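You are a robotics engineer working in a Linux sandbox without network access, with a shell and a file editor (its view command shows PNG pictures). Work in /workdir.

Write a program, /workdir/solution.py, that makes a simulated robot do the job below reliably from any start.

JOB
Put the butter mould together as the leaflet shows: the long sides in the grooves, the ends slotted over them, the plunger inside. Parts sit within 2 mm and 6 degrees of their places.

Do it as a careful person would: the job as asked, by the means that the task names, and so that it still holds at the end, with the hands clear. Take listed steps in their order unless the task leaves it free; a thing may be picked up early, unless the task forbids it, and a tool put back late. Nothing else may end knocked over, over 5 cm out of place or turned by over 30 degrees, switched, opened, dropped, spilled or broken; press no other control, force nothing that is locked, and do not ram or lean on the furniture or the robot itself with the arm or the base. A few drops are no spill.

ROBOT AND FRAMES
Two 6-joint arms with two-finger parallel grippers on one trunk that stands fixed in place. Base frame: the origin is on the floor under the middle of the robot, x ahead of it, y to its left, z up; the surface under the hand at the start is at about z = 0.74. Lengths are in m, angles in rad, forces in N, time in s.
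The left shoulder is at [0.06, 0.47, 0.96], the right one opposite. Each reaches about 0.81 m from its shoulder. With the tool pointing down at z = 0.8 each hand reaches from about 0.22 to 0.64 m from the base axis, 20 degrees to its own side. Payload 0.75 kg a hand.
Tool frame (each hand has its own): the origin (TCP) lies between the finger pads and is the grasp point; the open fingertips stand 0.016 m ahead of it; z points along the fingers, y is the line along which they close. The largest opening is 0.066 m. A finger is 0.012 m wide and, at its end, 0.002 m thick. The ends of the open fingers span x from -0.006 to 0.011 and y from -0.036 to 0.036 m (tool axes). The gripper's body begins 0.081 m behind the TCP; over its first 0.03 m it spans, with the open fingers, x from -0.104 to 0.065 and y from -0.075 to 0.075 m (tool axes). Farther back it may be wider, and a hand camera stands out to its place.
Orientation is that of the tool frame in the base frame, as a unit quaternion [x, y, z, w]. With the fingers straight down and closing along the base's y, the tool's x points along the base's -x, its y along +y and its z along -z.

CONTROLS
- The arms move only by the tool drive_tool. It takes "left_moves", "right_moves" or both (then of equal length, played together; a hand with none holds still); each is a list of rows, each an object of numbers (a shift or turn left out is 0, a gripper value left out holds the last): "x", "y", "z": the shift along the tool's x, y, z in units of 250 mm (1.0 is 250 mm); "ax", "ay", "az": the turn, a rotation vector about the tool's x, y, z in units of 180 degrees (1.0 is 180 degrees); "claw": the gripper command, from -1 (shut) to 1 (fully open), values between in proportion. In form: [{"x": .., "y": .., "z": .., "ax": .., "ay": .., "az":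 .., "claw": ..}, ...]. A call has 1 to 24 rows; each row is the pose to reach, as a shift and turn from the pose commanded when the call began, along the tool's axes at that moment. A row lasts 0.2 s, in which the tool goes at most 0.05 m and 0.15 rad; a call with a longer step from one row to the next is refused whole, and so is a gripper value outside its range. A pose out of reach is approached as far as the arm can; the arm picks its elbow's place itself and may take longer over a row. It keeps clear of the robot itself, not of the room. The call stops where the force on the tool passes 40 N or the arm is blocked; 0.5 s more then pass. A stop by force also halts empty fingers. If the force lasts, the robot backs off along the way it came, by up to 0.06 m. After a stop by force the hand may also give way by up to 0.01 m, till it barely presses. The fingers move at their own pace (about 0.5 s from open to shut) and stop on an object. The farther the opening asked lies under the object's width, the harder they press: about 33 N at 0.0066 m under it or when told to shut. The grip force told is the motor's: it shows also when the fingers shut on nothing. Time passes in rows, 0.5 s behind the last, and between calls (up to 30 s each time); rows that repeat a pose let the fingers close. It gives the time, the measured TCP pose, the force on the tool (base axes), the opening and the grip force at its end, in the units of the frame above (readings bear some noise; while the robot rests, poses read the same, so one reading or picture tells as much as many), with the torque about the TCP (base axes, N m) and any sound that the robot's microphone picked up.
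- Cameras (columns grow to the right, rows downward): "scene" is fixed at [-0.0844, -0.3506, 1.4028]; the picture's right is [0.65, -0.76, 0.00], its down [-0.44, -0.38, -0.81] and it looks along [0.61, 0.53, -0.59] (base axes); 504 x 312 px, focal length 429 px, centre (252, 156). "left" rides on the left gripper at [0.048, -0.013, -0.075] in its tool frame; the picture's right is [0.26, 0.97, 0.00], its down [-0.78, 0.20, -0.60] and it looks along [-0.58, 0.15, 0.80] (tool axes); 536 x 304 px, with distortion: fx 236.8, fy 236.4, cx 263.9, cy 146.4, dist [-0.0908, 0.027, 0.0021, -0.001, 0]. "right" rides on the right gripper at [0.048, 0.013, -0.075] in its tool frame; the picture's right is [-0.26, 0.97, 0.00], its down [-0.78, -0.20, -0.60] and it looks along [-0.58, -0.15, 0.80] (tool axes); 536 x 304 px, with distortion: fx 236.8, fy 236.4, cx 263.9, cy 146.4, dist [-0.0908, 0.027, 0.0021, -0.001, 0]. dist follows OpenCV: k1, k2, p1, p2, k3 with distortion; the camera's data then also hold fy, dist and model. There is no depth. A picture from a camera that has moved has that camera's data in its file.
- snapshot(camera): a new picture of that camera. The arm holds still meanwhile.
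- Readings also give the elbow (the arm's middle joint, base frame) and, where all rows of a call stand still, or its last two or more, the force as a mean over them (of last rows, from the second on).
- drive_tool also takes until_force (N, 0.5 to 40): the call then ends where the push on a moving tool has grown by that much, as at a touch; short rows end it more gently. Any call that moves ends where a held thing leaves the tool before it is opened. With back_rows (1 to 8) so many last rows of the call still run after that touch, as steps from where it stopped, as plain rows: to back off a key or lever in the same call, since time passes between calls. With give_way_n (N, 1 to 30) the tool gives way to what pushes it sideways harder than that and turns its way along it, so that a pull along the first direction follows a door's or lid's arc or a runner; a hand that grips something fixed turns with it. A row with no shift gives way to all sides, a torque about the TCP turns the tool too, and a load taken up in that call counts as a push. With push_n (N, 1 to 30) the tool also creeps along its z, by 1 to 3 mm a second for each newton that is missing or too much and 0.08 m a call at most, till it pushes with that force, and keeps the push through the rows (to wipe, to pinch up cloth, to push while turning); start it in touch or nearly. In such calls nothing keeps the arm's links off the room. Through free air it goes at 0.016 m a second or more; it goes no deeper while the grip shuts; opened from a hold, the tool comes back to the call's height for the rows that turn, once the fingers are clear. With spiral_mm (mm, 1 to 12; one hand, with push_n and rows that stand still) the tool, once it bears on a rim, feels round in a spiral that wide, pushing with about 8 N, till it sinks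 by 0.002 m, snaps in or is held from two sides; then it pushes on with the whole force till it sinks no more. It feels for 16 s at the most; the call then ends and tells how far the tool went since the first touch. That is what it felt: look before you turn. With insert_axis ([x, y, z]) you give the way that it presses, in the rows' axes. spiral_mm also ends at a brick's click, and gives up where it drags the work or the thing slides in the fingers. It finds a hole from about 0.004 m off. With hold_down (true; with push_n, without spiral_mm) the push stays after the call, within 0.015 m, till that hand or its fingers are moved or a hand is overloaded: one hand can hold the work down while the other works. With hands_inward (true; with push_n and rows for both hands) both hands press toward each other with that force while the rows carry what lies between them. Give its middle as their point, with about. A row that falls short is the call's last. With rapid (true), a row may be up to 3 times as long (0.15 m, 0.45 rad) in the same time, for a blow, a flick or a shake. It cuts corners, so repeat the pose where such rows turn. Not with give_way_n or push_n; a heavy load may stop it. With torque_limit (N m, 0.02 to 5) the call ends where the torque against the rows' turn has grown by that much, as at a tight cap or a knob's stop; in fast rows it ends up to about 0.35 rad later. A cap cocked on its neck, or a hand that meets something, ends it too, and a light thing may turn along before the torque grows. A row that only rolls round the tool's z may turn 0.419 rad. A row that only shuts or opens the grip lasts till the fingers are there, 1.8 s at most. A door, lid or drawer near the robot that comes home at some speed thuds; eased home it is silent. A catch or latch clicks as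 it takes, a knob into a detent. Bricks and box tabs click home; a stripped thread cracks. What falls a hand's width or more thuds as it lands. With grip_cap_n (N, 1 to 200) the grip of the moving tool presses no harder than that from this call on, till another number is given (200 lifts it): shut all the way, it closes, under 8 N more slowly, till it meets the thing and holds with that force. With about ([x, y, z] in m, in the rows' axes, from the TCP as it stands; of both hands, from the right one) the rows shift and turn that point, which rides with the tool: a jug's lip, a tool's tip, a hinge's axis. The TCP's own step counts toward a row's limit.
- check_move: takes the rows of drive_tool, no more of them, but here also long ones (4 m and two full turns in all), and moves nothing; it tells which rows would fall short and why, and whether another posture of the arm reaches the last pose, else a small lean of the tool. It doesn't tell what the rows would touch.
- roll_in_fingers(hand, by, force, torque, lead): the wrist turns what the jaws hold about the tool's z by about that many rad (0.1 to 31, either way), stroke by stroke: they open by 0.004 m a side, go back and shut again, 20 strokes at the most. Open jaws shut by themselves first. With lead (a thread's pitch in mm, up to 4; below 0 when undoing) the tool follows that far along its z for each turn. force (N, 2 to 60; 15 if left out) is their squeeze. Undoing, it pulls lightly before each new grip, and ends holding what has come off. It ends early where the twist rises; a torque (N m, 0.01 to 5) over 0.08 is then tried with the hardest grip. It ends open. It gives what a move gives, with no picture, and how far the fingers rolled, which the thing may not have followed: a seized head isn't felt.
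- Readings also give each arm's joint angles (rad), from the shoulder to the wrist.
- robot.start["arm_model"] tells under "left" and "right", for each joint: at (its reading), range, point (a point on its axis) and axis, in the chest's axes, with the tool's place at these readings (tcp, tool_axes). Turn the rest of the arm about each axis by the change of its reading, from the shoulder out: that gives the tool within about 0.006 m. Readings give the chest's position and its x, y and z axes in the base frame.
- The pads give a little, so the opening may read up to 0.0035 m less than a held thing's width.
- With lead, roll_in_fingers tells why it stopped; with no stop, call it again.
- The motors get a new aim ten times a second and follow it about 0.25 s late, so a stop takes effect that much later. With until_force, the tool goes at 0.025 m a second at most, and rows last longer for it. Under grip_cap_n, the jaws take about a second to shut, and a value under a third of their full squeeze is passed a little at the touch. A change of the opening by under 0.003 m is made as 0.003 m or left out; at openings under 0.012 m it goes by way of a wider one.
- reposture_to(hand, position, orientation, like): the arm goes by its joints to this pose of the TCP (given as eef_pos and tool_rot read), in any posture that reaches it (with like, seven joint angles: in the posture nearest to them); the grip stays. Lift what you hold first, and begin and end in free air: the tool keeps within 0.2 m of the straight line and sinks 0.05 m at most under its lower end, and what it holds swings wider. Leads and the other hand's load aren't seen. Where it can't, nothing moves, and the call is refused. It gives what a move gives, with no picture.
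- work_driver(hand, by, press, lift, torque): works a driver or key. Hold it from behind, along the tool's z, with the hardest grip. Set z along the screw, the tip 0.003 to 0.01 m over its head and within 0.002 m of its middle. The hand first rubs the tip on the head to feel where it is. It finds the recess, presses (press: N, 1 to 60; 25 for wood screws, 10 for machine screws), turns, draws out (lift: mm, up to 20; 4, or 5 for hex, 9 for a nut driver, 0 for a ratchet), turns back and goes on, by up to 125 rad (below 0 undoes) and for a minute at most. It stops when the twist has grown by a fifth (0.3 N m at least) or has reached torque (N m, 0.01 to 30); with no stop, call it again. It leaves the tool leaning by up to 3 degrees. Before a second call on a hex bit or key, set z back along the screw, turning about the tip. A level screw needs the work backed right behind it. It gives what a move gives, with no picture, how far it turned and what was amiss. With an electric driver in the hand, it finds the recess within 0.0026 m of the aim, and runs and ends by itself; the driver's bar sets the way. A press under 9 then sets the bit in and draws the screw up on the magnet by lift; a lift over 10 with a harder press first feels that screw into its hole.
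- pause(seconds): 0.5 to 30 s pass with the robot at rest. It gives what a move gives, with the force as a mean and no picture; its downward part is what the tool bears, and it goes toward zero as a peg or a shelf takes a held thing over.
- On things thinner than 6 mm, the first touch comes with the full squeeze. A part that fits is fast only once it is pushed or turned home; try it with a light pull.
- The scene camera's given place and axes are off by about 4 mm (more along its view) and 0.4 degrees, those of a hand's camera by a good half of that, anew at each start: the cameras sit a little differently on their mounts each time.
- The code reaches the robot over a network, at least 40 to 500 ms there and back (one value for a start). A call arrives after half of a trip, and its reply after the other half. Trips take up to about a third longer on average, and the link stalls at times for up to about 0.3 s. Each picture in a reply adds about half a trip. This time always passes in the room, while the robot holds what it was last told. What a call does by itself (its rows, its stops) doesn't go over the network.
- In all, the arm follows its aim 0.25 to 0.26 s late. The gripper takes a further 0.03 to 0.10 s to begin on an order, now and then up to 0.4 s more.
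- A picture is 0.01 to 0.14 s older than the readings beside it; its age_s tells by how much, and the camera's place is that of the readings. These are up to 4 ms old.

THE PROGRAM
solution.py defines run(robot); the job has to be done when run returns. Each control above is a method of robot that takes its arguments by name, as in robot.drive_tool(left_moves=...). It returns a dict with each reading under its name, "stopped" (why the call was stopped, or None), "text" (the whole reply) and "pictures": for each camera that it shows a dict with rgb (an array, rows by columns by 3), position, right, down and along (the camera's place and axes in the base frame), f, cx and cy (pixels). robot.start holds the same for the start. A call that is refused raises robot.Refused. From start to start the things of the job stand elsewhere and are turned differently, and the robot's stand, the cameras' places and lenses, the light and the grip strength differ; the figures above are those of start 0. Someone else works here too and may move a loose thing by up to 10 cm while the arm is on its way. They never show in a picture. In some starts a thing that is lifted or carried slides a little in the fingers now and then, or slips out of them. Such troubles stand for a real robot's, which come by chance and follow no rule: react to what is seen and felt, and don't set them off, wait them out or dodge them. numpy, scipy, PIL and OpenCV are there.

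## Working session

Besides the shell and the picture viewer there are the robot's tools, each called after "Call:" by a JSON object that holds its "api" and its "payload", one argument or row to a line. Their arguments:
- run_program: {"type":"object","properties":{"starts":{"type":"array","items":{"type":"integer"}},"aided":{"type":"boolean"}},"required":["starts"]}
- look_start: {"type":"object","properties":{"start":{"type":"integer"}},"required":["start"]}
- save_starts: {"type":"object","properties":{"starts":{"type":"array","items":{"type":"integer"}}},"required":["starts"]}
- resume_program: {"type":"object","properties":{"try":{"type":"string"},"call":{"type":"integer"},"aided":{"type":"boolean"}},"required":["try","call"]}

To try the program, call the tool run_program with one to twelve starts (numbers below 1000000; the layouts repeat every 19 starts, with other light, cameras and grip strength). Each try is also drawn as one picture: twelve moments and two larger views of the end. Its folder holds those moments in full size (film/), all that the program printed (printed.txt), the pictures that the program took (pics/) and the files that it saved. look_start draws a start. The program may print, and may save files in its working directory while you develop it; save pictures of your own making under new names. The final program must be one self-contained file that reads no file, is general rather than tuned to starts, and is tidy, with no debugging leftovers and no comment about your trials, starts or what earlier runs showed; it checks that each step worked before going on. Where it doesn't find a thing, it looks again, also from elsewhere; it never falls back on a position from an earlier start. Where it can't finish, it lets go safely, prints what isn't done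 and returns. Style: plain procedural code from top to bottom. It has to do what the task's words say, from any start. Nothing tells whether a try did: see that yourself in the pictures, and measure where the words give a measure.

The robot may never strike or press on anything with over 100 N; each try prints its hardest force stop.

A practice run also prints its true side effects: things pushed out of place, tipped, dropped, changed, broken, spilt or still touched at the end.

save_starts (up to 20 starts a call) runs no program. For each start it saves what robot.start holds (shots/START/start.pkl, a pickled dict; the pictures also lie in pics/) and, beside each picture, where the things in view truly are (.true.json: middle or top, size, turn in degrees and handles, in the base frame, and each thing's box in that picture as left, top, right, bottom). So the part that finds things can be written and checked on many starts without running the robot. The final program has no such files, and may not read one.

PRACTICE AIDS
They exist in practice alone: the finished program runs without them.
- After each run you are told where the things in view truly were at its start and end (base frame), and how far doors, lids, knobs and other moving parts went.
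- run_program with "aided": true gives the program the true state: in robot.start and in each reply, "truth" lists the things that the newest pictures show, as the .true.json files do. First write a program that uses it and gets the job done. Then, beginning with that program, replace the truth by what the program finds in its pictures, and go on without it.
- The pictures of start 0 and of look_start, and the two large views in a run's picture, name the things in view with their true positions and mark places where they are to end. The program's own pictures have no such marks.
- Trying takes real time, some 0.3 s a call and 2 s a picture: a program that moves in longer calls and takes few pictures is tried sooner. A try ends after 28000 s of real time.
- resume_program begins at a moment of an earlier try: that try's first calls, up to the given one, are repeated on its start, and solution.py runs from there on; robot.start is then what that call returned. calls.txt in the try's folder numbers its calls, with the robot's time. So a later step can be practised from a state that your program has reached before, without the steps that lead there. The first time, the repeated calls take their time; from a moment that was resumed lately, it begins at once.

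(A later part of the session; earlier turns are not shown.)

```bash
cd /workdir; cat src/p1* src/p2*
```

```text
"""Puts the butter mould together: long sides, ends, plunger.

The parts are found by colour and then measured by fitting their edges in the hand cameras' pictures. The same
measurements calibrate the arms. The left hand does all the fitting; what it can't reach is brought to it first.
Poses are 4x4 matrices in the robot's base frame. A part's frame has its origin in the middle of its underside,
x along its length and z up.
"""
import cv2
import numpy as np
from numpy.linalg import inv, norm
from scipy.spatial.transform import Rotation

MM = 0.001
DEG = np.pi / 180
TABLE_Z = 0.74


# ---------------------------------------------------------------- poses

def shift(x=0.0, y=0.0, z=0.0):
    pose = np.eye(4)
    pose[:3, 3] = x, y, z
    return pose


def turn(axis, angle):
    i, j = {"x": (1, 2), "y": (2, 0), "z": (0, 1)}[axis]
    pose = np.eye(4)
    pose[i, i] = pose[j, j] = np.cos(angle)
    pose[j, i] = np.sin(angle)
    pose[i, j] = -pose[j, i]
    return pose


def from_vector(vector):
    """The pose of a shift and a rotation vector."""
    pose = shift(*vector[:3])
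    pose[:3, :3] = Rotation.from_rotvec(vector[3:]).as_matrix()
    return pose


def to_vector(pose):
    return np.r_[pose[:3, 3], Rotation.from_matrix(pose[:3, :3]).as_rotvec()]


def carry(pose, points):
    return points @ pose[:3, :3].T + pose[:3, 3]


def on_table(x, y, yaw):
    return shift(x, y, TABLE_Z) @ turn("z", yaw)


def yaw_of(pose):
    return np.arctan2(pose[1, 0], pose[0, 0])


def wrap(angle, period=2 * np.pi):
    return (angle + period / 2) % period - period / 2


def apart(a, b):
    """Distance and angle between two poses."""
    vector = to_vector(inv(a) @ b)
    return norm(vector[:3]), norm(vector[3:])


def spread_of(*deviations):
    return np.diag(np.square(np.hstack(deviations)))


HALF_TURN = turn("z", np.pi)
POINT_DOWN = turn("x", np.pi)


# ---------------------------------------------------------------- shapes of the things

TABLE, WOOD, BLOCK, GROOVE = range(4)
THICK = 10 * MM
BASE_TOP = 22 * MM
GROOVE_Y, GROOVE_WIDTH, GROOVE_LENGTH, GROOVE_DEPTH = 33.5 * MM, 11.1 * MM, 152.5 * MM, 7 * MM
NOTCH_X = 55 * MM
LONG_LENGTH, LONG_HEIGHT = 150 * MM, 60 * MM
END_LENGTH, END_HEIGHT = 112 * MM, 52.6 * MM
PLUNGER_LENGTH, PLUNGER_WIDTH, KNOB_Z = 99 * MM, 55 * MM, 76 * MM
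RACK_Y, RACK_FLOOR = 28 * MM, 8 * MM


def box(x0, x1, y0, y1, z0, z1):
    return np.array([[x0, y0, z0], [x1, y1, z1]])


def corners(block):
    return np.array([[x, y, z] for x in block[:, 0] for y in block[:, 1] for z in block[:, 2]])


def box_edges(block):
    points = corners(block)
    return [(points[i], points[i + step]) for step in (1, 2, 4) for i in range(8) if not i & step]


def make_shape(edges, boxes, stuff):
    """A shape is points along its edges, for fitting, and boxes of some stuff, for what hides what."""
    points, tangents = [], []
    for a, b in edges:
        count = int(norm(b - a) / (MM if abs(norm(b - a) - THICK) < MM else 2 * MM))
        points += [a + (b - a) * i / count for i in range(1, count)]
        tangents += [(b - a) / norm(b - a)] * max(count - 1, 0)
    return {"points": np.array(points), "tangents": np.array(tangents), "boxes": np.array(boxes),
            "stuff": np.array(stuff)}


def join(*parts):
    """One shape out of (shape, pose) pairs that stand square to each other."""
    return {"points": np.vstack([carry(pose, shape["points"]) for shape, pose in parts]),
            "tangents": np.vstack([shape["tangents"] @ pose[:3, :3].T for shape, pose in parts]),
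            "boxes": np.vstack([np.sort(carry(pose, shape["boxes"]), axis=1) for shape, pose in parts]),
            "stuff": np.concatenate([shape["stuff"] for shape, _ in parts])}


def board_shape(length, height, notch_x, notches_up):
    """A board on its edge, with two chamfered notches."""
    half, gap, lead, floor, neck = length / 2, 5.55 * MM, 7.2 * MM, height - 26.8 * MM, height - 3 * MM
    outline = [(-half, 0), (half, 0), (half, height)]
    for x in (notch_x, -notch_x):
        outline += [(x + lead, height), (x + gap, neck), (x + gap, floor), (x - gap, floor), (x - gap, neck),
                    (x - lead, height)]
    outline = np.array(outline + [(-half, height)])
    faces = [np.insert(outline, 1, y, axis=1) for y in (-THICK / 2, THICK / 2)]
    edges = [pair for face in faces for pair in zip(face, np.roll(face, 1, axis=0))] + list(zip(*faces))
    spans = [(-half, half, floor)]
    for side, top in ((gap, neck), (lead, height)):
        spans += [(-half, -notch_x - side, top), (side - notch_x, notch_x - side, top), (notch_x + side, half, top)]
    boxes = [box(x0, x1, -THICK / 2, THICK / 2, 0, top) for x0, x1, top in spans]
    shape = make_shape(edges, boxes, [WOOD] * len(boxes))
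    return shape if notches_up else join((shape, shift(z=height) @ turn("x", np.pi)))


def base_shape(open_grooves):
    slab = box(-95 * MM, 95 * MM, -67.5 * MM, 67.5 * MM, 0, BASE_TOP)
    grooves = [box(-GROOVE_LENGTH / 2, GROOVE_LENGTH / 2, y - GROOVE_WIDTH / 2, y + GROOVE_WIDTH / 2,
                   BASE_TOP - MM, BASE_TOP + 0.02 * MM) for y in open_grooves]
    rims = [(a, b) for groove in grooves for a, b in box_edges(groove) if min(a[2], b[2]) > BASE_TOP]
    return make_shape(box_edges(slab) + rims, [slab] + grooves, [WOOD] + [GROOVE] * len(grooves))


def plunger_shape():
    plate = box(-PLUNGER_LENGTH / 2, PLUNGER_LENGTH / 2, -PLUNGER_WIDTH / 2, PLUNGER_WIDTH / 2, 0, THICK)
    boxes = [plate]
    for radius, z0, z1 in ((9 * MM, THICK, 67 * MM), (14 * MM, 67 * MM, 85 * MM)):
        for a, b in ((0.97, 0.35), (0.73, 0.73), (0.35, 0.97)):
            boxes.append(box(-a * radius, a * radius, -b * radius, b * radius, z0, z1))
    return make_shape(box_edges(plate), boxes, [WOOD] * len(boxes))


def block_shape():
    slab = box(-45 * MM, 45 * MM, -50 * MM, 50 * MM, 0, 20 * MM)
    return make_shape(box_edges(slab), [slab], [BLOCK])


SHAPES = {"long": board_shape(LONG_LENGTH, LONG_HEIGHT, NOTCH_X, True),
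          "end": board_shape(END_LENGTH, END_HEIGHT, GROOVE_Y, False),
          "plunger": plunger_shape(),
          "block": block_shape()}

# One finger as convex hulls in the tool frame, y counted outward from its pad.
FINGER = [MM * np.array(hull) for hull in (
    [(8.3, 0.2, 16.6), (-1.9, 0.1, 15.7), (6, 2, 16), (-5.8, 2.5, 15.9), (-25.2, 6.6, -48.9), (16.4, 23, -28.5),
     (2.8, 25.8, -24.8), (11.2, 1.3, -22.6)],
    [(17.3, 3.8, -43.8), (25, 6, -45), (27, 7, -52), (-5.6, 7.3, -45.9), (14, 25, -33), (18.1, 25, -34.2),
     (26.9, 25.8, -46.6), (27.2, 26, -52.4), (-13.5, 24.8, -38.4)],
    [(27, 7, -52), (27.7, 25.6, -53.3), (10.4, 3.2, -73.8), (12.5, 29.2, -65.3), (-24.6, 6.3, -50.5),
     (-7.3, 1.5, -71.4)])]


# ---------------------------------------------------------------- pictures

def camera_pose(picture):
    pose = shift(*picture["position"])
    pose[:3, :3] = Rotation.from_matrix(np.array([picture[k] for k in ("right", "down", "along")]).T).as_matrix()
    return pose


def make_view(picture):
    """The picture without distortion, with its colours sorted into table, wood and draining block."""
    rgb = np.asarray(picture["rgb"], np.float32)
    focal, centre = picture["f"], np.array([picture["cx"], picture["cy"]]) - 0.5
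    valid = np.ones(rgb.shape[:2], np.float32)
    if "dist" in picture:
        pad = np.array([32, 16])
        old = np.array([[focal, 0, centre[0]], [0, picture["fy"], centre[1]], [0, 0, 1]])
        centre = centre + pad
        new = np.array([[focal, 0, centre[0]], [0, focal, centre[1]], [0, 0, 1]])
        size = (rgb.shape[1] + 2 * int(pad[0]), rgb.shape[0] + 2 * int(pad[1]))
        maps = cv2.initUndistortRectifyMap(old, np.array(picture["dist"], float), None, new, size, cv2.CV_32FC1)
        rgb = np.clip(cv2.remap(rgb, *maps, cv2.INTER_CUBIC, borderMode=cv2.BORDER_REPLICATE), 0, 255)
        valid = cv2.remap(valid, *maps, cv2.INTER_NEAREST)
    smooth = cv2.GaussianBlur(rgb, (0, 0), 0.8) + 4
    red, green, blue = smooth.transpose(2, 0, 1)
    greenish = (green > 1.02 * red) & (green > 1.1 * blue) & (green > 50)
    table = np.median(smooth[greenish], axis=0) if greenish.sum() > 300 else np.array([112.0, 126.0, 98.0])
    level = np.log(smooth / table).astype(np.float32)
    light, warm, yellow = level.mean(2), level[..., 0] - level[..., 1], level[..., 1] - level[..., 2]
    block = (warm > 0.38) & (warm - 0.6 * yellow > 0.42) & (light < -0.25)
    soft = np.log((cv2.GaussianBlur(rgb, (0, 0), 0.6) + 20) / (table + 16))
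    return {"focal": focal, "centre": centre, "valid": valid > 0, "light": light,
            "table": (abs(warm) < 0.11) & (yellow > -0.13) & (light > -1.0),
            "wood": (warm > 0.2) & (yellow > 0.03) & (light > -1.3) & ~block,
            "block": block,
            "linear": ((cv2.GaussianBlur(rgb, (0, 0), 0.5) / table) ** 2.2).astype(np.float32),
            "tones": np.dstack([soft.mean(2), 2.5 * (soft[..., 0] - soft[..., 1]),
                                soft[..., 1] - soft[..., 2]]).astype(np.float32)}


def project(view, points):
    return view["focal"] * points[..., :2] / np.maximum(points[..., 2:], 4 * MM) + view["centre"]


def rays_of(view, pixels):
    return np.c_[(pixels - view["centre"]) / view["focal"], np.ones(len(pixels))]


def grow(mask, pixels):
    kernel = cv2.getStructuringElement(cv2.MORPH_ELLIPSE, (2 * pixels + 1,) * 2)
    return cv2.dilate(mask.astype(np.uint8), kernel) > 0


def fill_hull(canvas, pixels, value):
    hull = cv2.convexHull(np.round(np.clip(pixels, -4000, 4000) * 8).astype(np.int32))
    cv2.fillConvexPoly(canvas, hull, int(value), shift=3)


def draw_fingers(view, tool, opening, hulls=FINGER):
    """Where the fingers are in the picture; tool is in the camera's frame."""
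    canvas = np.zeros(view["valid"].shape, np.uint8)
    for hull in hulls:
        for side in (1, -1):
            fill_hull(canvas, project(view, carry(tool, (hull + [0, opening / 2, 0]) * [1, side, 1])), 1)
    return canvas > 0


def hide_fingers(view, tool, opening):
    plain = (view["wood"] & (view["light"] > -0.9)) | (view["table"] & (view["light"] > -0.5))
    fingers = grow(draw_fingers(view, tool, opening), 4) & ~plain
    view["valid"] = view["valid"] & ~grow(cv2.morphologyEx(fingers.astype(np.uint8), cv2.MORPH_OPEN, None), 1)


def find_camera_offset(view, mount, opening):
    """How far the camera sits off its given place, across its view, from where the fingertips show."""
    dark = cv2.GaussianBlur(np.clip((-0.75 - view["light"]) * 4, -1, 1), (0, 0), 0.7)
    tips = np.arange(dark.shape[0])[:, None] < 0.62 * dark.shape[0]
    near = grow(draw_fingers(view, inv(mount), opening, FINGER[:1]), 25) & tips & view["valid"]

    def misfit(offset):
        mask = draw_fingers(view, inv(mount @ shift(*offset)), opening, FINGER[:2])
        rim = near & grow(~mask, 7)
        return 3 * (norm(offset) / MM) ** 2 + dark[rim & grow(mask, 7) & ~mask].sum() - dark[rim & mask].sum()

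    best = np.zeros(2)
    for step, count in ((MM, 6), (0.25 * MM, 3)):
        best = min((best + step * (np.array(cell) - count) for cell in np.ndindex((2 * count + 1,) * 2)), key=misfit)
    return best


def draw_shape(view, shape, pose):
    """The shape's stuff in each pixel; pose is in the camera's frame."""
    canvas = np.zeros(view["valid"].shape, np.uint8)
    for i in np.argsort(shape["stuff"] != BLOCK, kind="stable"):
        points = carry(pose, corners(shape["boxes"][i]))
        if points[:, 2].min() > 10 * MM:
            fill_hull(canvas, project(view, points), shape["stuff"][i])
    return canvas


def cast(rays, bodies):
    """Depth, stuff and face of what each ray of the camera meets first among the (shape, pose) bodies."""
    depth, stuff, face = np.full(len(rays), 9.0), np.full(len(rays), TABLE), np.zeros(len(rays), int)
    rows = np.arange(len(rays))
    for number, (shape, pose) in enumerate(bodies):
        way = rays @ pose[:3, :3]
        way[abs(way) < 1e-9] = 1e-9
        steps = (shape["boxes"] - inv(pose)[:3, 3])[:, :, None] / way
        enter, leave = np.minimum(steps[:, 0], steps[:, 1]), np.maximum(steps[:, 0], steps[:, 1]).min(2)
        reach = enter.max(2)
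        reach[(reach > leave) | (reach < 0)] = 9.0
        first = reach.argmin(0)
        closer = reach[first, rows] < depth
        depth[closer] = reach[first, rows][closer]
        stuff[closer] = shape["stuff"][first][closer]
        face[closer] = 1 + 3 * number + enter[first, rows].argmax(1)[closer]
    return depth, stuff, face


# ---------------------------------------------------------------- fitting a shape's edges

# How light, warmth and yellowness change across an edge from one stuff to another.
TONES = {TABLE: np.array([0, 0, 0]), WOOD: np.array([0, 1, 0.2]), BLOCK: np.array([-0.8, 1.1, 0]),
         GROOVE: np.array([-1.2, 0.7, -0.2])}


def edge_normals(view, points, tangents):
    along = project(view, points + 0.1 * MM * tangents) - project(view, points)
    length = norm(along, axis=1)
    return along[:, ::-1] * [1, -1] / (length[:, None] + 1e-12), length * 20


def visible_edges(view, shape, pose, others):
    """The edge points that show, the change of tone expected across each (0 if unknown) and their weights."""
    points = carry(pose, shape["points"])
    pixels = project(view, points)
    height, width = view["valid"].shape
    chosen = np.flatnonzero((points[:, 2] > 0.02) & (pixels > 1).all(1) & (pixels < [width - 2, height - 2]).all(1))
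    column, row = np.round(pixels[chosen]).astype(int).T
    chosen = chosen[~grow(~view["valid"], 2)[row, column]]
    bodies = [(shape, pose)] + others
    chosen = chosen[cast(rays_of(view, pixels[chosen]), bodies)[0] > points[chosen, 2] - 0.7 * MM]
    normals, spacing = edge_normals(view, points[chosen], shape["tangents"][chosen] @ pose[:3, :3].T)
    beside = [cast(rays_of(view, pixels[chosen] + step * normals), bodies) for step in (-3, -0.4, 0.4, 3)]
    stuff, face = np.array([hit[1] for hit in beside]), np.array([hit[2] for hit in beside])
    tones = np.array([TONES[k] for k in range(4)])
    change = tones[stuff[2]] - tones[stuff[1]]
    change /= norm(change, axis=1, keepdims=True) + 1e-9
    outline = stuff[1] != stuff[2]
    crowded = (stuff[0] != stuff[1]) | (stuff[2] != stuff[3])
    creased = (face[0] != face[1]) | (face[2] != face[3])
    weights = np.minimum(spacing / 3, 1) * np.where(outline, 1, 0.5)
    weights *= np.select([crowded | (creased & ~outline), creased], [0.15, 0.35], 1)
    weights *= np.where((stuff[1] == WOOD) | (stuff[2] == WOOD), 1, 0.4)
    return chosen, change, weights


def match_edges(view, pixels, normals, change, reach):
    """How far along its normal each edge point finds an edge in the picture, and how clear that edge is."""
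    steps = np.arange(-reach - 3.5, reach + 3.6, 0.5)
    line = pixels[:, None] + steps[:, None] * normals[:, None]
    sideways = normals[:, None, ::-1] * [1, -1]

    def profile(image):
        spots = [(line + k * sideways).astype(np.float32) for k in (-1, 0, 1)]
        return sum(cv2.remap(image, s[..., 0], s[..., 1], cv2.INTER_LINEAR, borderMode=cv2.BORDER_REPLICATE)
                   for s in spots) / 3

    tones = profile(view["tones"])
    slope = np.roll(tones, -2, 1) - np.roll(tones, 2, 1)
    signed = (slope * change[:, None]).sum(2)
    strength = np.where(change.any(1)[:, None], signed, norm(slope, axis=2))
    strength[profile((~view["valid"]).astype(np.float32)) > 0] = 0
    peaks = (strength >= np.roll(strength, 1, 1)) & (strength > np.roll(strength, -1, 1)) & (abs(steps) <= reach)
    merit = peaks * np.clip(strength, 0, 0.35) * np.exp(-0.5 * (steps / (0.7 * reach)) ** 2)
    rows, best = np.arange(len(pixels)), np.clip(merit.argmax(1), 7, len(steps) - 8)
    # The place itself comes from linear light, in which blur doesn't shift an edge.
    window = best[:, None] + np.arange(-4, 5)
    colours = profile(view["linear"])[rows[:, None], window]
    rise = np.maximum((np.diff(colours, axis=1) * (colours[:, -1:] - colours[:, :1])).sum(2), 0) + 1e-12
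    offset = (rise * (steps[window[:, 1:]] - 0.25)).sum(1) / rise.sum(1)
    return offset, np.clip((strength[rows, best] - 0.04) / 0.1, 0, 1) * (merit.max(1) > 0)


def fit_edges(view, shape, guess, spread, others, reaches=(10, 10, 7, 5, 4, 3, 2.5), start=None):
    """Fits the shape's pose in the camera's frame. spread is the guess's covariance, in the shape's own axes."""
    pose, prior = guess if start is None else start, inv(spread)
    for step, reach in enumerate(reaches):
        if step % 2 == 0:
            chosen, change, weights = visible_edges(view, shape, pose, others)
            if weights.sum() < 3:
                return {"pose": guess, "support": 0.0, "match": 0.0, "spread": spread}
        local = shape["points"][chosen]
        pixels = project(view, carry(pose, local))
        normals, _ = edge_normals(view, carry(pose, local), shape["tangents"][chosen] @ pose[:3, :3].T)
        offset, clear = match_edges(view, pixels, normals, change, reach)
        found = pixels + offset[:, None] * normals
        for _ in range(3):
            points = carry(pose, local)
            error = ((project(view, points) - found) * normals).sum(1)
            pull = np.c_[normals, -(normals * points[:, :2]).sum(1) / points[:, 2]] * view["focal"] / points[:, 2:]
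            pull = pull @ pose[:3, :3]
            jacobian = np.c_[pull, np.cross(local, pull)]
            trust = weights * clear / (1 + (error / (0.22 * reach)) ** 2)
            information = jacobian.T @ (jacobian * trust[:, None]) + prior
            gradient = jacobian.T @ (trust * error) + prior @ to_vector(inv(guess) @ pose)
            pose = pose @ from_vector(-np.linalg.solve(information, gradient))
    agrees = weights * (clear > 0.3) * (abs(error) < np.maximum(1, 0.45 * MM * view["focal"] / points[:, 2]))
    outline = weights * np.where(change.any(1), 1, 0.3)
    return {"pose": pose, "support": agrees.sum(), "spread": inv(information),
            "match": (outline * (agrees > 0)).sum() / outline.sum()}


# ---------------------------------------------------------------- finding a shape by its colours

def colour_evidence(view, others):
    """Per stuff, how much each pixel speaks for it. What the other bodies cover tells nothing."""
    usable = view["valid"].copy()
    for shape, pose in others:
        usable &= draw_shape(view, shape, pose) == TABLE
    table, wood, block = (view[k] * usable.astype(np.float32) for k in ("table", "wood", "block"))
    pale = usable * (view["light"] > 0.1) * (1 - wood) * (1 - table)
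    dark = usable * (view["light"] < -0.6) * (1 - table)
    return {TABLE: 0.6 * table - wood - block, WOOD: wood - table - pale - 0.4 * block,
            BLOCK: block + 0.3 * (dark - block) - table - pale - 0.4 * wood, GROOVE: dark - table - pale}


def slide_shape(view, evidence, shape, pose, reach):
    """Slides the shape's outline over the picture; gives the best score (1 at most) and its shift in pixels."""
    drawn = draw_shape(view, shape, pose)
    if not drawn.any():
        return -1.0, np.zeros(2)
    border = int(np.clip(7 * MM * view["focal"] / pose[2, 3], 2, 9))
    x, y, width, height = cv2.boundingRect(drawn)
    x, y = x - border, y - border
    width, height = width + 2 * border, height + 2 * border
    drawn = np.pad(drawn, border)[y + border:y + border + height, x + border:x + border + width]
    total, pad = 0, reach + border
    for stuff, image in evidence.items():
        stencil = (grow(drawn, border) & (drawn == TABLE) if stuff == TABLE else drawn == stuff).astype(np.float32)
        if stencil.any():
            area = np.pad(image.astype(np.float32), pad)[y + border:, x + border:]
            total = total + cv2.matchTemplate(area[:height + 2 * reach, :width + 2 * reach], stencil, cv2.TM_CCORR)
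    _, best, _, place = cv2.minMaxLoc(total)
    return best / (0.6 * grow(drawn, border).sum() + 0.4 * np.count_nonzero(drawn)), np.array(place) - reach


def drop_to_height(view, camera, pixels, height):
    rays = rays_of(view, np.atleast_2d(pixels)) @ camera[:3, :3].T
    return camera[:3, 3] + rays * ((height - camera[2, 3]) / np.minimum(rays[:, 2], -0.05))[:, None]


def search_near(view, camera, evidence, shape, seed, yaws, reach):
    """The best (score, pose) of the shape, resting like seed and turned by one of the yaws, near the seed."""
    middle = (shape["boxes"][:, 0].min(0) + shape["boxes"][:, 1].max(0)) / 2
    best = (-1.0, seed)
    for yaw in yaws:
        pose = shift(*seed[:3, 3]) @ turn("z", yaw) @ shift(*-seed[:3, 3]) @ seed
        score, moved = slide_shape(view, evidence, shape, inv(camera) @ pose, reach)
        if score > best[0]:
            point = carry(pose, middle)
            pixel = project(view, carry(inv(camera), point)) + moved
            best = (score, shift(*drop_to_height(view, camera, pixel, point[2])[0] - point) @ pose)
    return best


def search_table(view, camera, shape, others, rest=np.eye(4)):
    """Likely poses of the shape anywhere on the table, the best first. rest is how it lies there."""
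    evidence = colour_evidence(view, others)
    things = (evidence[WOOD] > 0.5) | (evidence[BLOCK] > 0.5)
    things = cv2.morphologyEx(things.astype(np.uint8), cv2.MORPH_OPEN, np.ones((2, 2)))
    rows, columns = np.nonzero(things & grow(view["table"], 6))
    spots = drop_to_height(view, camera, np.c_[columns, rows], TABLE_Z + 0.02)[:, :2]
    spots = spots[(spots > [0.18, -0.6]).all(1) & (spots < [0.85, 0.9]).all(1)]
    seeds = []
    while len(spots) > 15 and len(seeds) < 24:
        sample = spots[::len(spots) // 200 + 1]
        near = norm(sample[:, None] - spots, axis=2) < 0.06
        seeds.append(spots[near[near.sum(1).argmax()]].mean(0))
        spots = spots[norm(spots - seeds[-1], axis=1) > 0.07]
    found = []
    for x, y in seeds:
        seed = on_table(x, y, 0) @ rest
        scale = view["focal"] / norm(seed[:3, 3] - camera[:3, 3])
        found.append(search_near(view, camera, evidence, shape, seed, np.arange(0, 360, 15) * DEG,
                                 int(0.06 * scale) + 2) + (scale,))
    found = sorted(found, key=lambda item: -item[0])[:4]
    found = [search_near(view, camera, evidence, shape, pose, np.arange(-12, 13, 4) * DEG, int(0.015 * scale) + 2)
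             for _, pose, scale in found]
    return sorted(found, key=lambda item: -item[0])
```

```bash
cd /workdir; cat src/p3*
```

```text
# ---------------------------------------------------------------- the arms

SHOULDER = {"left": np.array([0.06, 0.47, 0.96]), "right": np.array([0.06, -0.47, 0.96])}
UPPER_ARM, FOREARM, HAND = 0.30594, 0.3, 0.2
REACH, WIDEST = 0.59, 66 * MM
TRAVEL_Z = 0.95

# What an arm's readings are off by: each joint's fixed offset, each joint's play (which changes with the posture),
# and the camera's mount. The last six belong to the thing that the arm is measuring itself against.
OFFSET, PLAY, MOUNT, ANCHOR = (slice(i, i + 6) for i in (0, 6, 12, 18))
PLAY_SPREAD = np.array([4, 4, 4, 5, 5, 5]) * 0.001


def tool_at(hand, joints):
    return (shift(*SHOULDER[hand]) @ turn("z", joints[0]) @ turn("y", joints[1]) @ shift(z=UPPER_ARM)
            @ turn("y", joints[2]) @ shift(z=FOREARM) @ turn("z", joints[3]) @ turn("y", joints[4])
            @ turn("z", joints[5]) @ shift(z=HAND))


def wrist_of(hand, tool):
    return tool[:3, 3] - HAND * tool[:3, 2] - SHOULDER[hand]


def joints_for(hand, tool, reach=0.605):
    """The joint angles for a tool pose; one that is too far out is drawn in level."""
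    x, y, z = wrist_of(hand, tool)
    out = min(np.hypot(x, y), np.sqrt(reach ** 2 - z ** 2))
    elbow = np.arccos((out ** 2 + z ** 2 - UPPER_ARM ** 2 - FOREARM ** 2) / (2 * UPPER_ARM * FOREARM))
    shoulder = np.arctan2(out, z) - np.arctan2(FOREARM * np.sin(elbow), UPPER_ARM + FOREARM * np.cos(elbow))
    waist = np.arctan2(y, x)
    rest = inv(turn("z", waist) @ turn("y", shoulder + elbow)) @ tool
    return np.r_[waist, shoulder, elbow, Rotation.from_matrix(rest[:3, :3]).as_euler("ZYZ")]


def read_tool(reply, hand):
    tool = shift(*reply[hand + "_eef_pos"])
    tool[:3, :3] = Rotation.from_quat(reply[hand + "_tool_rot"]).as_matrix()
    return tool


def make_arm(robot, hand):
    picture, tool = robot.start["pictures"][hand], read_tool(robot.start, hand)
    joints, opening = joints_for(hand, tool), robot.start[hand + "_grip_width"]
    mount, errors = inv(tool) @ camera_pose(picture), np.zeros(24)
    errors[MOUNT][:2] = find_camera_offset(make_view(picture), mount, opening)
    spread = spread_of([2.5 * DEG] * 6, PLAY_SPREAD, [0.8 * MM, 0.8 * MM, 2 * MM], [0.25 * DEG] * 3, [1] * 6)
    return {"robot": robot, "hand": hand, "mount": mount, "opening": opening, "joints": joints, "goal": joints,
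            "aim": joints, "side": np.zeros(6), "trim": np.zeros(6), "miss": np.zeros(6),
            "errors": errors, "spread": spread, "anchor": None, "seen_at": joints}


def play_kept(arm, joints):
    """How much of the play in the last picture is still there at these joint angles."""
    return np.exp(-norm(joints - arm["seen_at"]) / 0.6)


def reading_error(arm, joints):
    return arm["errors"][OFFSET] + play_kept(arm, joints) * arm["errors"][PLAY]


def true_tool(arm, which="joints"):
    """Where the tool truly is or, for "goal", where it was last sent."""
    return tool_at(arm["hand"], arm[which] + reading_error(arm, arm[which]))


def true_mount(arm):
    return arm["mount"] @ from_vector(arm["errors"][MOUNT])


def true_camera(arm):
    return true_tool(arm) @ true_mount(arm)


def goal_for(arm, tool):
    """What the joints have to read for the tool to truly be at this pose."""
    joints = joints_for(arm["hand"], tool, REACH + 3 * MM)
    return joints - reading_error(arm, joints - reading_error(arm, joints))


def trailing(arm, joints):
    """By how much the command has to lead the joints: gravity's sag, and friction against the last motion."""
    out = norm(wrist_of(arm["hand"], tool_at(arm["hand"], joints))[:2])
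    sag = np.array([0, -43 * out, -9, 0, 0, 0])
    friction = np.array([4, 25 * out, 7, 2.5, 2.5, 4.5])
    return 0.001 * (sag + friction * arm["side"]) + arm["trim"]


def take_readings(arm, reply):
    arm["joints"] = joints_for(arm["hand"], read_tool(reply, arm["hand"]))
    arm["opening"] = reply[arm["hand"] + "_grip_width"]
    if reply["stopped"]:
        arm["goal"] = arm["aim"] = arm["joints"]
        raise RuntimeError(f"the {arm['hand']} arm was stopped: {reply['stopped']}")


def drive(arm, goals, opening=None):
    """Leads the joints through the goals, one row each, or more where the step is long."""
    hand, aims = arm["hand"], [arm["aim"]]
    for goal in goals:
        arm["side"] = np.where(abs(goal - arm["goal"]) > 0.0002, np.sign(goal - arm["goal"]), arm["side"])
        arm["goal"] = goal
        last, aim = aims[-1], goal + trailing(arm, goal)
        distance, angle = apart(tool_at(hand, last), tool_at(hand, aim))
        count = int(max(distance / 0.035, angle / 0.11, abs(aim - last).max() / 0.12)) + 1
        aims += list(np.linspace(last, aim, count + 1)[1:])
    grip = {} if opening is None else {"claw": float(2 * opening / WIDEST - 1)}
    for first in range(1, len(aims), 24):
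        origin = inv(tool_at(hand, arm["aim"]))
        steps = [to_vector(origin @ tool_at(hand, aim)) / np.repeat([0.25, np.pi], 3) for aim in aims[first:][:24]]
        rows = [dict(zip(("x", "y", "z", "ax", "ay", "az"), step.tolist()), **grip) for step in steps]
        reply = arm["robot"].drive_tool(**{hand + "_moves": rows})
        arm["aim"] = aims[first + len(rows) - 1]
        take_readings(arm, reply)


def straight(arm, start, end, step):
    """Goals along the straight line between two tool poses."""
    vector = to_vector(inv(start) @ end)
    count = int(max(norm(vector[:3]), 0.1 * norm(vector[3:])) / step) + 1
    return [goal_for(arm, start @ from_vector(vector * i / count)) for i in range(1, count + 1)]


def move(arm, *tools, step=15 * MM):
    """Takes the tool through these poses on straight lines."""
    poses = (true_tool(arm, "goal"),) + tools
    drive(arm, [goal for start, end in zip(poses, tools) for goal in straight(arm, start, end, step)])


def raised(tool, height):
    return shift(z=max(height - tool[2, 3], 0)) @ tool


def travel(arm, tool, opening=None):
    """Up, across over everything on the table, and down to the pose."""
    start, over = true_tool(arm, "goal"), raised(tool, TRAVEL_Z)
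    up = straight(arm, start, raised(start, TRAVEL_Z), 25 * MM)
    drive(arm, up + [goal_for(arm, over)] + straight(arm, over, tool, 25 * MM), opening)


def settle(arm, tool, height=25 * MM):
    """Comes down on the pose with every joint moving, always the same way, so that friction acts the same."""
    goal = goal_for(arm, tool)
    run_up = goal_for(arm, shift(z=height) @ tool) - goal + np.array([20, 9, -20, 25, 15, 30]) * 0.001
    arm["trim"] = np.clip(arm["trim"] + 0.35 * arm["miss"], -0.03, 0.03)
    drive(arm, [goal + run_up * share for share in (1, 1, 1, 0.8, 0.6, 0.45, 0.3, 0.2, 0.1, 0, 0, 0, 0)])
    arm["miss"] = goal - arm["joints"]


def set_fingers(arm, opening):
    """Opens or shuts the fingers with the arm's command left as it is."""
    rows = [{"claw": float(2 * opening / WIDEST - 1)}] * 3
    take_readings(arm, arm["robot"].drive_tool(**{arm["hand"] + "_moves": rows}))


def relax(arm, lift=0.0):
    """Takes the load off a hand that presses on something, without moving it more than by the lift."""
    arm["goal"], arm["side"] = arm["joints"], np.zeros(6)
    drive(arm, [goal_for(arm, shift(z=lift) @ true_tool(arm)) if lift else arm["joints"]])


def renew_aim(arm):
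    """Sends the arm, in free air, to where it is already aimed, so that its command is known exactly again."""
    tool = tool_at(arm["hand"], arm["aim"])
    take_readings(arm, arm["robot"].reposture_to(hand=arm["hand"], position=tool[:3, 3].tolist(),
                                                 orientation=Rotation.from_matrix(tool[:3, :3]).as_quat().tolist()))
    arm["trim"] = arm["miss"] = np.zeros(6)


def park(arm):
    """Takes the hand up and back to its own side, out of the scene camera's way."""
    shoulder = SHOULDER[arm["hand"]]
    camera_outside = arm["robot"].start["pictures"]["scene"]["position"][1] / shoulder[1] > 1
    swing = -80 * DEG * np.sign(shoulder[1]) * camera_outside
    tool = shift(*shoulder) @ turn("z", swing) @ shift(0.27, 0, 0.04) @ HALF_TURN @ POINT_DOWN
    if apart(true_tool(arm), tool)[0] > 0.04:
        travel(arm, tool)
        renew_aim(arm)


# ---------------------------------------------------------------- what is where

def make_things():
    """Each thing's pose is given in the frame of what it is on: the table (None), another thing or a camera."""
    things = {name: {"kind": kind, "on": None, "pose": None} for name, kind in
              (("base", "base"), ("long rack", "block"), ("end rack", "block"), ("plunger", "plunger"))}
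    for kind in ("long", "end"):
        for number, side in ((1, 1), (2, -1)):
            things[f"{kind} {number}"] = {"kind": kind, "on": kind + " rack",
                                          "pose": shift(0, side * RACK_Y, RACK_FLOOR)}
    return things


def pose_of(cell, name):
    thing = cell["things"][name]
    if thing["on"] in cell["arms"]:
        return true_camera(cell["arms"][thing["on"]]) @ thing["pose"]
    return thing["pose"] if thing["on"] is None else pose_of(cell, thing["on"]) @ thing["pose"]


def things_on(cell, holder):
    return [name for name, thing in cell["things"].items() if thing["on"] == holder and thing["pose"] is not None]


def shape_of(cell, name, without=None):
    """The thing's shape together with what stands on it."""
    kind = cell["things"][name]["kind"]
    load = [cell["things"][other] for other in things_on(cell, name) if other != without]
    if kind == "base":
        filled = [np.sign(thing["pose"][1, 3]) for thing in load if thing["kind"] == "long"]
        own = base_shape([side * GROOVE_Y for side in (1, -1) if side not in filled])
    else:
        own = SHAPES[kind]
    return join((own, np.eye(4)), *[(SHAPES[thing["kind"]], thing["pose"]) for thing in load])


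def bodies_around(cell, name, camera):
    """All else that is known, as (shape, pose in the camera's frame)."""
    names = [other for holder in (None, "left", "right") for other in things_on(cell, holder) if other != name]
    return [(shape_of(cell, other, name), inv(camera) @ pose_of(cell, other)) for other in names]


# ---------------------------------------------------------------- looking

def take_view(arm):
    picture = arm["robot"].snapshot(camera=arm["hand"])["pictures"][arm["hand"]]
    arm["joints"] = joints_for(arm["hand"], camera_pose(picture) @ inv(arm["mount"]))
    kept = np.ones(24)
    kept[PLAY] = play_kept(arm, arm["joints"])
    arm["errors"] *= kept
    arm["spread"] *= np.outer(kept, kept)
    arm["spread"][PLAY, PLAY] += spread_of(PLAY_SPREAD) * (1.1 - kept[PLAY] ** 2)
    arm["seen_at"] = arm["joints"]
    view = make_view(picture)
    hide_fingers(view, inv(true_mount(arm)), arm["opening"])
    return view


def loosen(arm, name, distance, angle):
    """Lets the arm's next measurements find the thing about that far from where it was."""
    if arm["anchor"] != name:
        arm["spread"][ANCHOR], arm["spread"][:, ANCHOR], arm["anchor"] = 0, 0, name
        arm["spread"][ANCHOR, ANCHOR] = spread_of(0, 0, 0.2 * MM, 0.05 * DEG, 0.05 * DEG, 0)
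    arm["spread"][ANCHOR, ANCHOR] += spread_of(distance, distance, 0, 0, 0, angle)


def expected_sight(arm, errors, pose):
    """The thing's pose in the camera's frame, given the arm's errors, and how it changes with each of them."""
    def sight(errors):
        tool = tool_at(arm["hand"], arm["joints"] + errors[OFFSET] + errors[PLAY])
        return inv(tool @ arm["mount"] @ from_vector(errors[MOUNT])) @ pose @ from_vector(errors[ANCHOR])

    seen = sight(errors)
    return seen, np.array([to_vector(inv(seen) @ sight(errors + nudge)) for nudge in 1e-6 * np.eye(24)]).T / 1e-6


def calibrate(arm, thing, fit):
    """A Kalman update of the arm's errors and of the thing's pose from where the picture shows the thing."""
    errors = arm["errors"]
    for _ in range(3):
        seen, slope = expected_sight(arm, errors, thing["pose"])
        spread = slope @ arm["spread"] @ slope.T
        gain = arm["spread"] @ slope.T @ inv(spread)
        errors = arm["errors"] + gain @ (to_vector(inv(seen) @ fit["pose"]) + slope @ (errors - arm["errors"]))
    rest = np.eye(24) - gain @ slope
    arm["spread"] = rest @ arm["spread"] @ rest.T + gain @ fit["spread"] @ gain.T
    pose = thing["pose"] @ from_vector(errors[ANCHOR])
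    thing["pose"] = pose @ shift(z=(TABLE_Z - pose[2, 3]))
    arm["errors"] = np.r_[errors[:ANCHOR.start], np.zeros(6)]


def centre_fingers(arm, point):
    """A Kalman update of the camera's mount from a point, in the camera's frame, midway between the fingers."""
    def aside(errors):
        return carry(arm["mount"] @ from_vector(errors[MOUNT]), point)[1]

    slope = np.array([aside(arm["errors"] + nudge) - aside(arm["errors"]) for nudge in 1e-6 * np.eye(24)]) / 1e-6
    gain = arm["spread"] @ slope / (slope @ arm["spread"] @ slope + (0.2 * MM) ** 2)
    gain[ANCHOR] = 0
    arm["errors"] = arm["errors"] - gain * aside(arm["errors"])
    rest = np.eye(24) - np.outer(gain, slope)
    arm["spread"] = rest @ arm["spread"] @ rest.T + np.outer(gain, gain) * (0.2 * MM) ** 2


def fit_thing(cell, arm, view, name, start=None):
    guess, slope = expected_sight(arm, arm["errors"], cell["things"][name]["pose"])
    spread = slope @ arm["spread"] @ slope.T
    fit = fit_edges(view, shape_of(cell, name), guess, spread, bodies_around(cell, name, true_camera(arm)),
                    start=start)
    off = to_vector(inv(guess) @ fit["pose"])
    fit["surprise"] = np.sqrt(off @ inv(spread) @ off)
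    fit["merit"] = fit["match"] * (fit["support"] > 20 and fit["surprise"] < 5)
    return fit


def sight(cell, arm, view, name):
    """Measures a thing on the table in this view, also if it has been moved. Tells whether it was found."""
    thing, camera, shape = cell["things"][name], true_camera(arm), shape_of(cell, name)
    if arm["anchor"] != name:
        loosen(arm, name, 8 * MM, 2 * DEG)
    before, spread, others = thing["pose"], arm["spread"].copy(), bodies_around(cell, name, camera)
    fit = fit_thing(cell, arm, view, name)
    if fit["merit"] < 0.87:
        near = search_near(view, camera, colour_evidence(view, others), shape, before, np.arange(-12, 13, 4) * DEG, 50)
        fit = max(fit, fit_thing(cell, arm, view, name, inv(camera) @ near[1]), key=lambda fit: fit["merit"])
    if fit["merit"] < 0.8:
        loosen(arm, name, 0.2, 1.0)
        for _, pose in [near] + search_table(view, camera, shape, others)[:2]:
            thing["pose"] = pose if abs(wrap(yaw_of(pose) - yaw_of(before))) < np.pi / 2 else pose @ HALF_TURN
            elsewhere = fit_thing(cell, arm, view, name)
            if elsewhere["merit"] > max(0.75, fit["merit"] + 0.1):
                fit = elsewhere
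                break
        else:
            thing["pose"], arm["spread"] = before, spread
    if fit["merit"] > 0.55:
        calibrate(arm, thing, fit)
    return fit["merit"] > 0.55


def measure_part(cell, arm, view, name, spread, slides, pivot=np.eye(4)):
    """Fits one part by itself, in the camera's frame: where it should be or, if that is clearly better, after one
    of the slides. The spread and the slides are given in the pivot's frame."""
    camera, shape = true_camera(arm), SHAPES[cell["things"][name]["kind"]]
    expected, others = inv(camera) @ pose_of(cell, name), bodies_around(cell, name, camera)
    axes = np.kron(np.eye(2), pivot[:3, :3])
    axes[:3, 3:] = np.cross(pivot[:3, 3], pivot[:3, :3].T).T
    loose = spread + spread_of(1.5 * MM, 0, 4 * MM, 2 * DEG, 3 * DEG, 0.5 * DEG)
    fits = [dict(fit_edges(view, shape, expected, axes @ spread @ axes.T, others, (6, 5, 4, 3, 2.5)), slid=False)]
    fits += [dict(fit_edges(view, shape, expected @ pivot @ slide @ inv(pivot), axes @ loose @ axes.T, others),
                  slid=True) for slide in slides]
    return max(fits, key=lambda fit: fit["match"] + fit["support"] / 400
               - fit["slid"] * (0.04 + 1 / (fit["support"] + 1)))


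def search_view(cell, view, camera, name, least_match):
    """Looks for a thing anywhere on the table in this view. Tells whether it was found."""
    thing, shape, others = cell["things"][name], shape_of(cell, name), bodies_around(cell, name, camera)
    for score, pose in search_table(view, camera, shape, others)[:2]:
        reach = max(3, 4 * MM * view["focal"] / norm(pose[:3, 3] - camera[:3, 3]))
        fit = fit_edges(view, shape, inv(camera) @ pose, spread_of(0.01, 0.01, 0.003, 0.02, 0.02, 0.1), others,
                        (reach, reach, 3, 2.5, 2))
        if score > 0.35 and fit["match"] > least_match:
            pose = camera @ fit["pose"]
            known = 0 if thing["pose"] is None else yaw_of(thing["pose"])
            thing["pose"] = on_table(*pose[:2, 3], known + wrap(yaw_of(pose) - known, np.pi))
            return True
    return False


def survey(cell, names):
    """Looks for these things with the scene camera."""
    for arm in cell["arms"].values():
        park(arm)
    picture = cell["robot"].snapshot(camera="scene")["pictures"]["scene"]
    view = make_view(picture)
    for name in names:
        search_view(cell, view, camera_pose(picture), name, 0.55)


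def facing(arm, pose):
    """The pose, or the same turned by half, whichever has its x axis toward the arm's shoulder."""
    return pose if pose[:2, 0] @ (SHOULDER[arm["hand"]] - pose[:3, 3])[:2] > 0 else pose @ HALF_TURN


def reaches(arm, tool, rise=0.0):
    return norm(wrist_of(arm["hand"], shift(z=rise) @ tool)) < REACH


def viewpoint(arm, point, heading, distance):
    """A tool pose that shows the point clear of the fingers, from the heading's side as far as the arm allows."""
    x, y, _ = SHOULDER[arm["hand"]] - point
    for share in (1, 0.75, 0.5, 0.25, 0):
        for lean in np.arange(0, 46 - 30 * share, 5) * DEG:
            tool = turn("z", np.arctan2(y, x) + share * wrap(heading - np.arctan2(y, x))) @ POINT_DOWN
            tool = tool @ turn("y", -lean)
            tool[:3, 3] = point - carry(tool @ arm["mount"], distance * np.array([0, -0.26, 0.965]))
            if reaches(arm, tool):
                return tool
    return tool


def other_arm(cell, arm):
    return cell["arms"]["right" if arm["hand"] == "left" else "left"]


def view_from_above(cell, arm, point, distance, swing=0.0):
    """Takes a picture of the point, from the shoulder's side or so far round from there."""
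    x, y, _ = SHOULDER[arm["hand"]] - point
    if things_on(cell, arm["hand"]):
        distance = max(distance, 0.31)
    park(other_arm(cell, arm))
    travel(arm, viewpoint(arm, point, np.arctan2(y, x) + swing, distance))
    return take_view(arm)


def sweep(cell, name):
    """Looks for a thing all over the table with the hands' cameras."""
    for hand, x, y in (("left", 0.5, 0.15), ("left", 0.52, 0.55), ("right", 0.55, -0.15), ("left", 0.36, 0.3),
                       ("right", 0.38, -0.05), ("left", 0.6, 0.35)):
        arm = cell["arms"][hand]
        view = view_from_above(cell, arm, np.array([x, y, TABLE_Z]), 0.36)
        if search_view(cell, view, true_camera(arm), name, 0.75):
            return
    raise RuntimeError(f"the {name} wasn't found")


def look_at(cell, arm, name):
    """Measures a thing with the hand's camera and gives the view. Looks again, also from elsewhere, if need be."""
    for swing, distance in ((0, 0.24), (0.7, 0.3), (-0.7, 0.3), (0, 0.24)):
        expected = pose_of(cell, name)[:3, 3]
        view = view_from_above(cell, arm, expected + [0, 0, 0.03], distance, swing)
        if sight(cell, arm, view, name) and norm(pose_of(cell, name)[:3, 3] - expected) < 20 * MM:
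            return view
    cell["things"][name]["lost"] = True
    raise RuntimeError(f"the {name} isn't where it was")


def locate(cell, name):
    """Makes sure that the thing's place is known well enough to go and look at it."""
    thing = cell["things"][name]
    if thing["pose"] is None or thing.pop("lost", False):
        sweep(cell, name)
```

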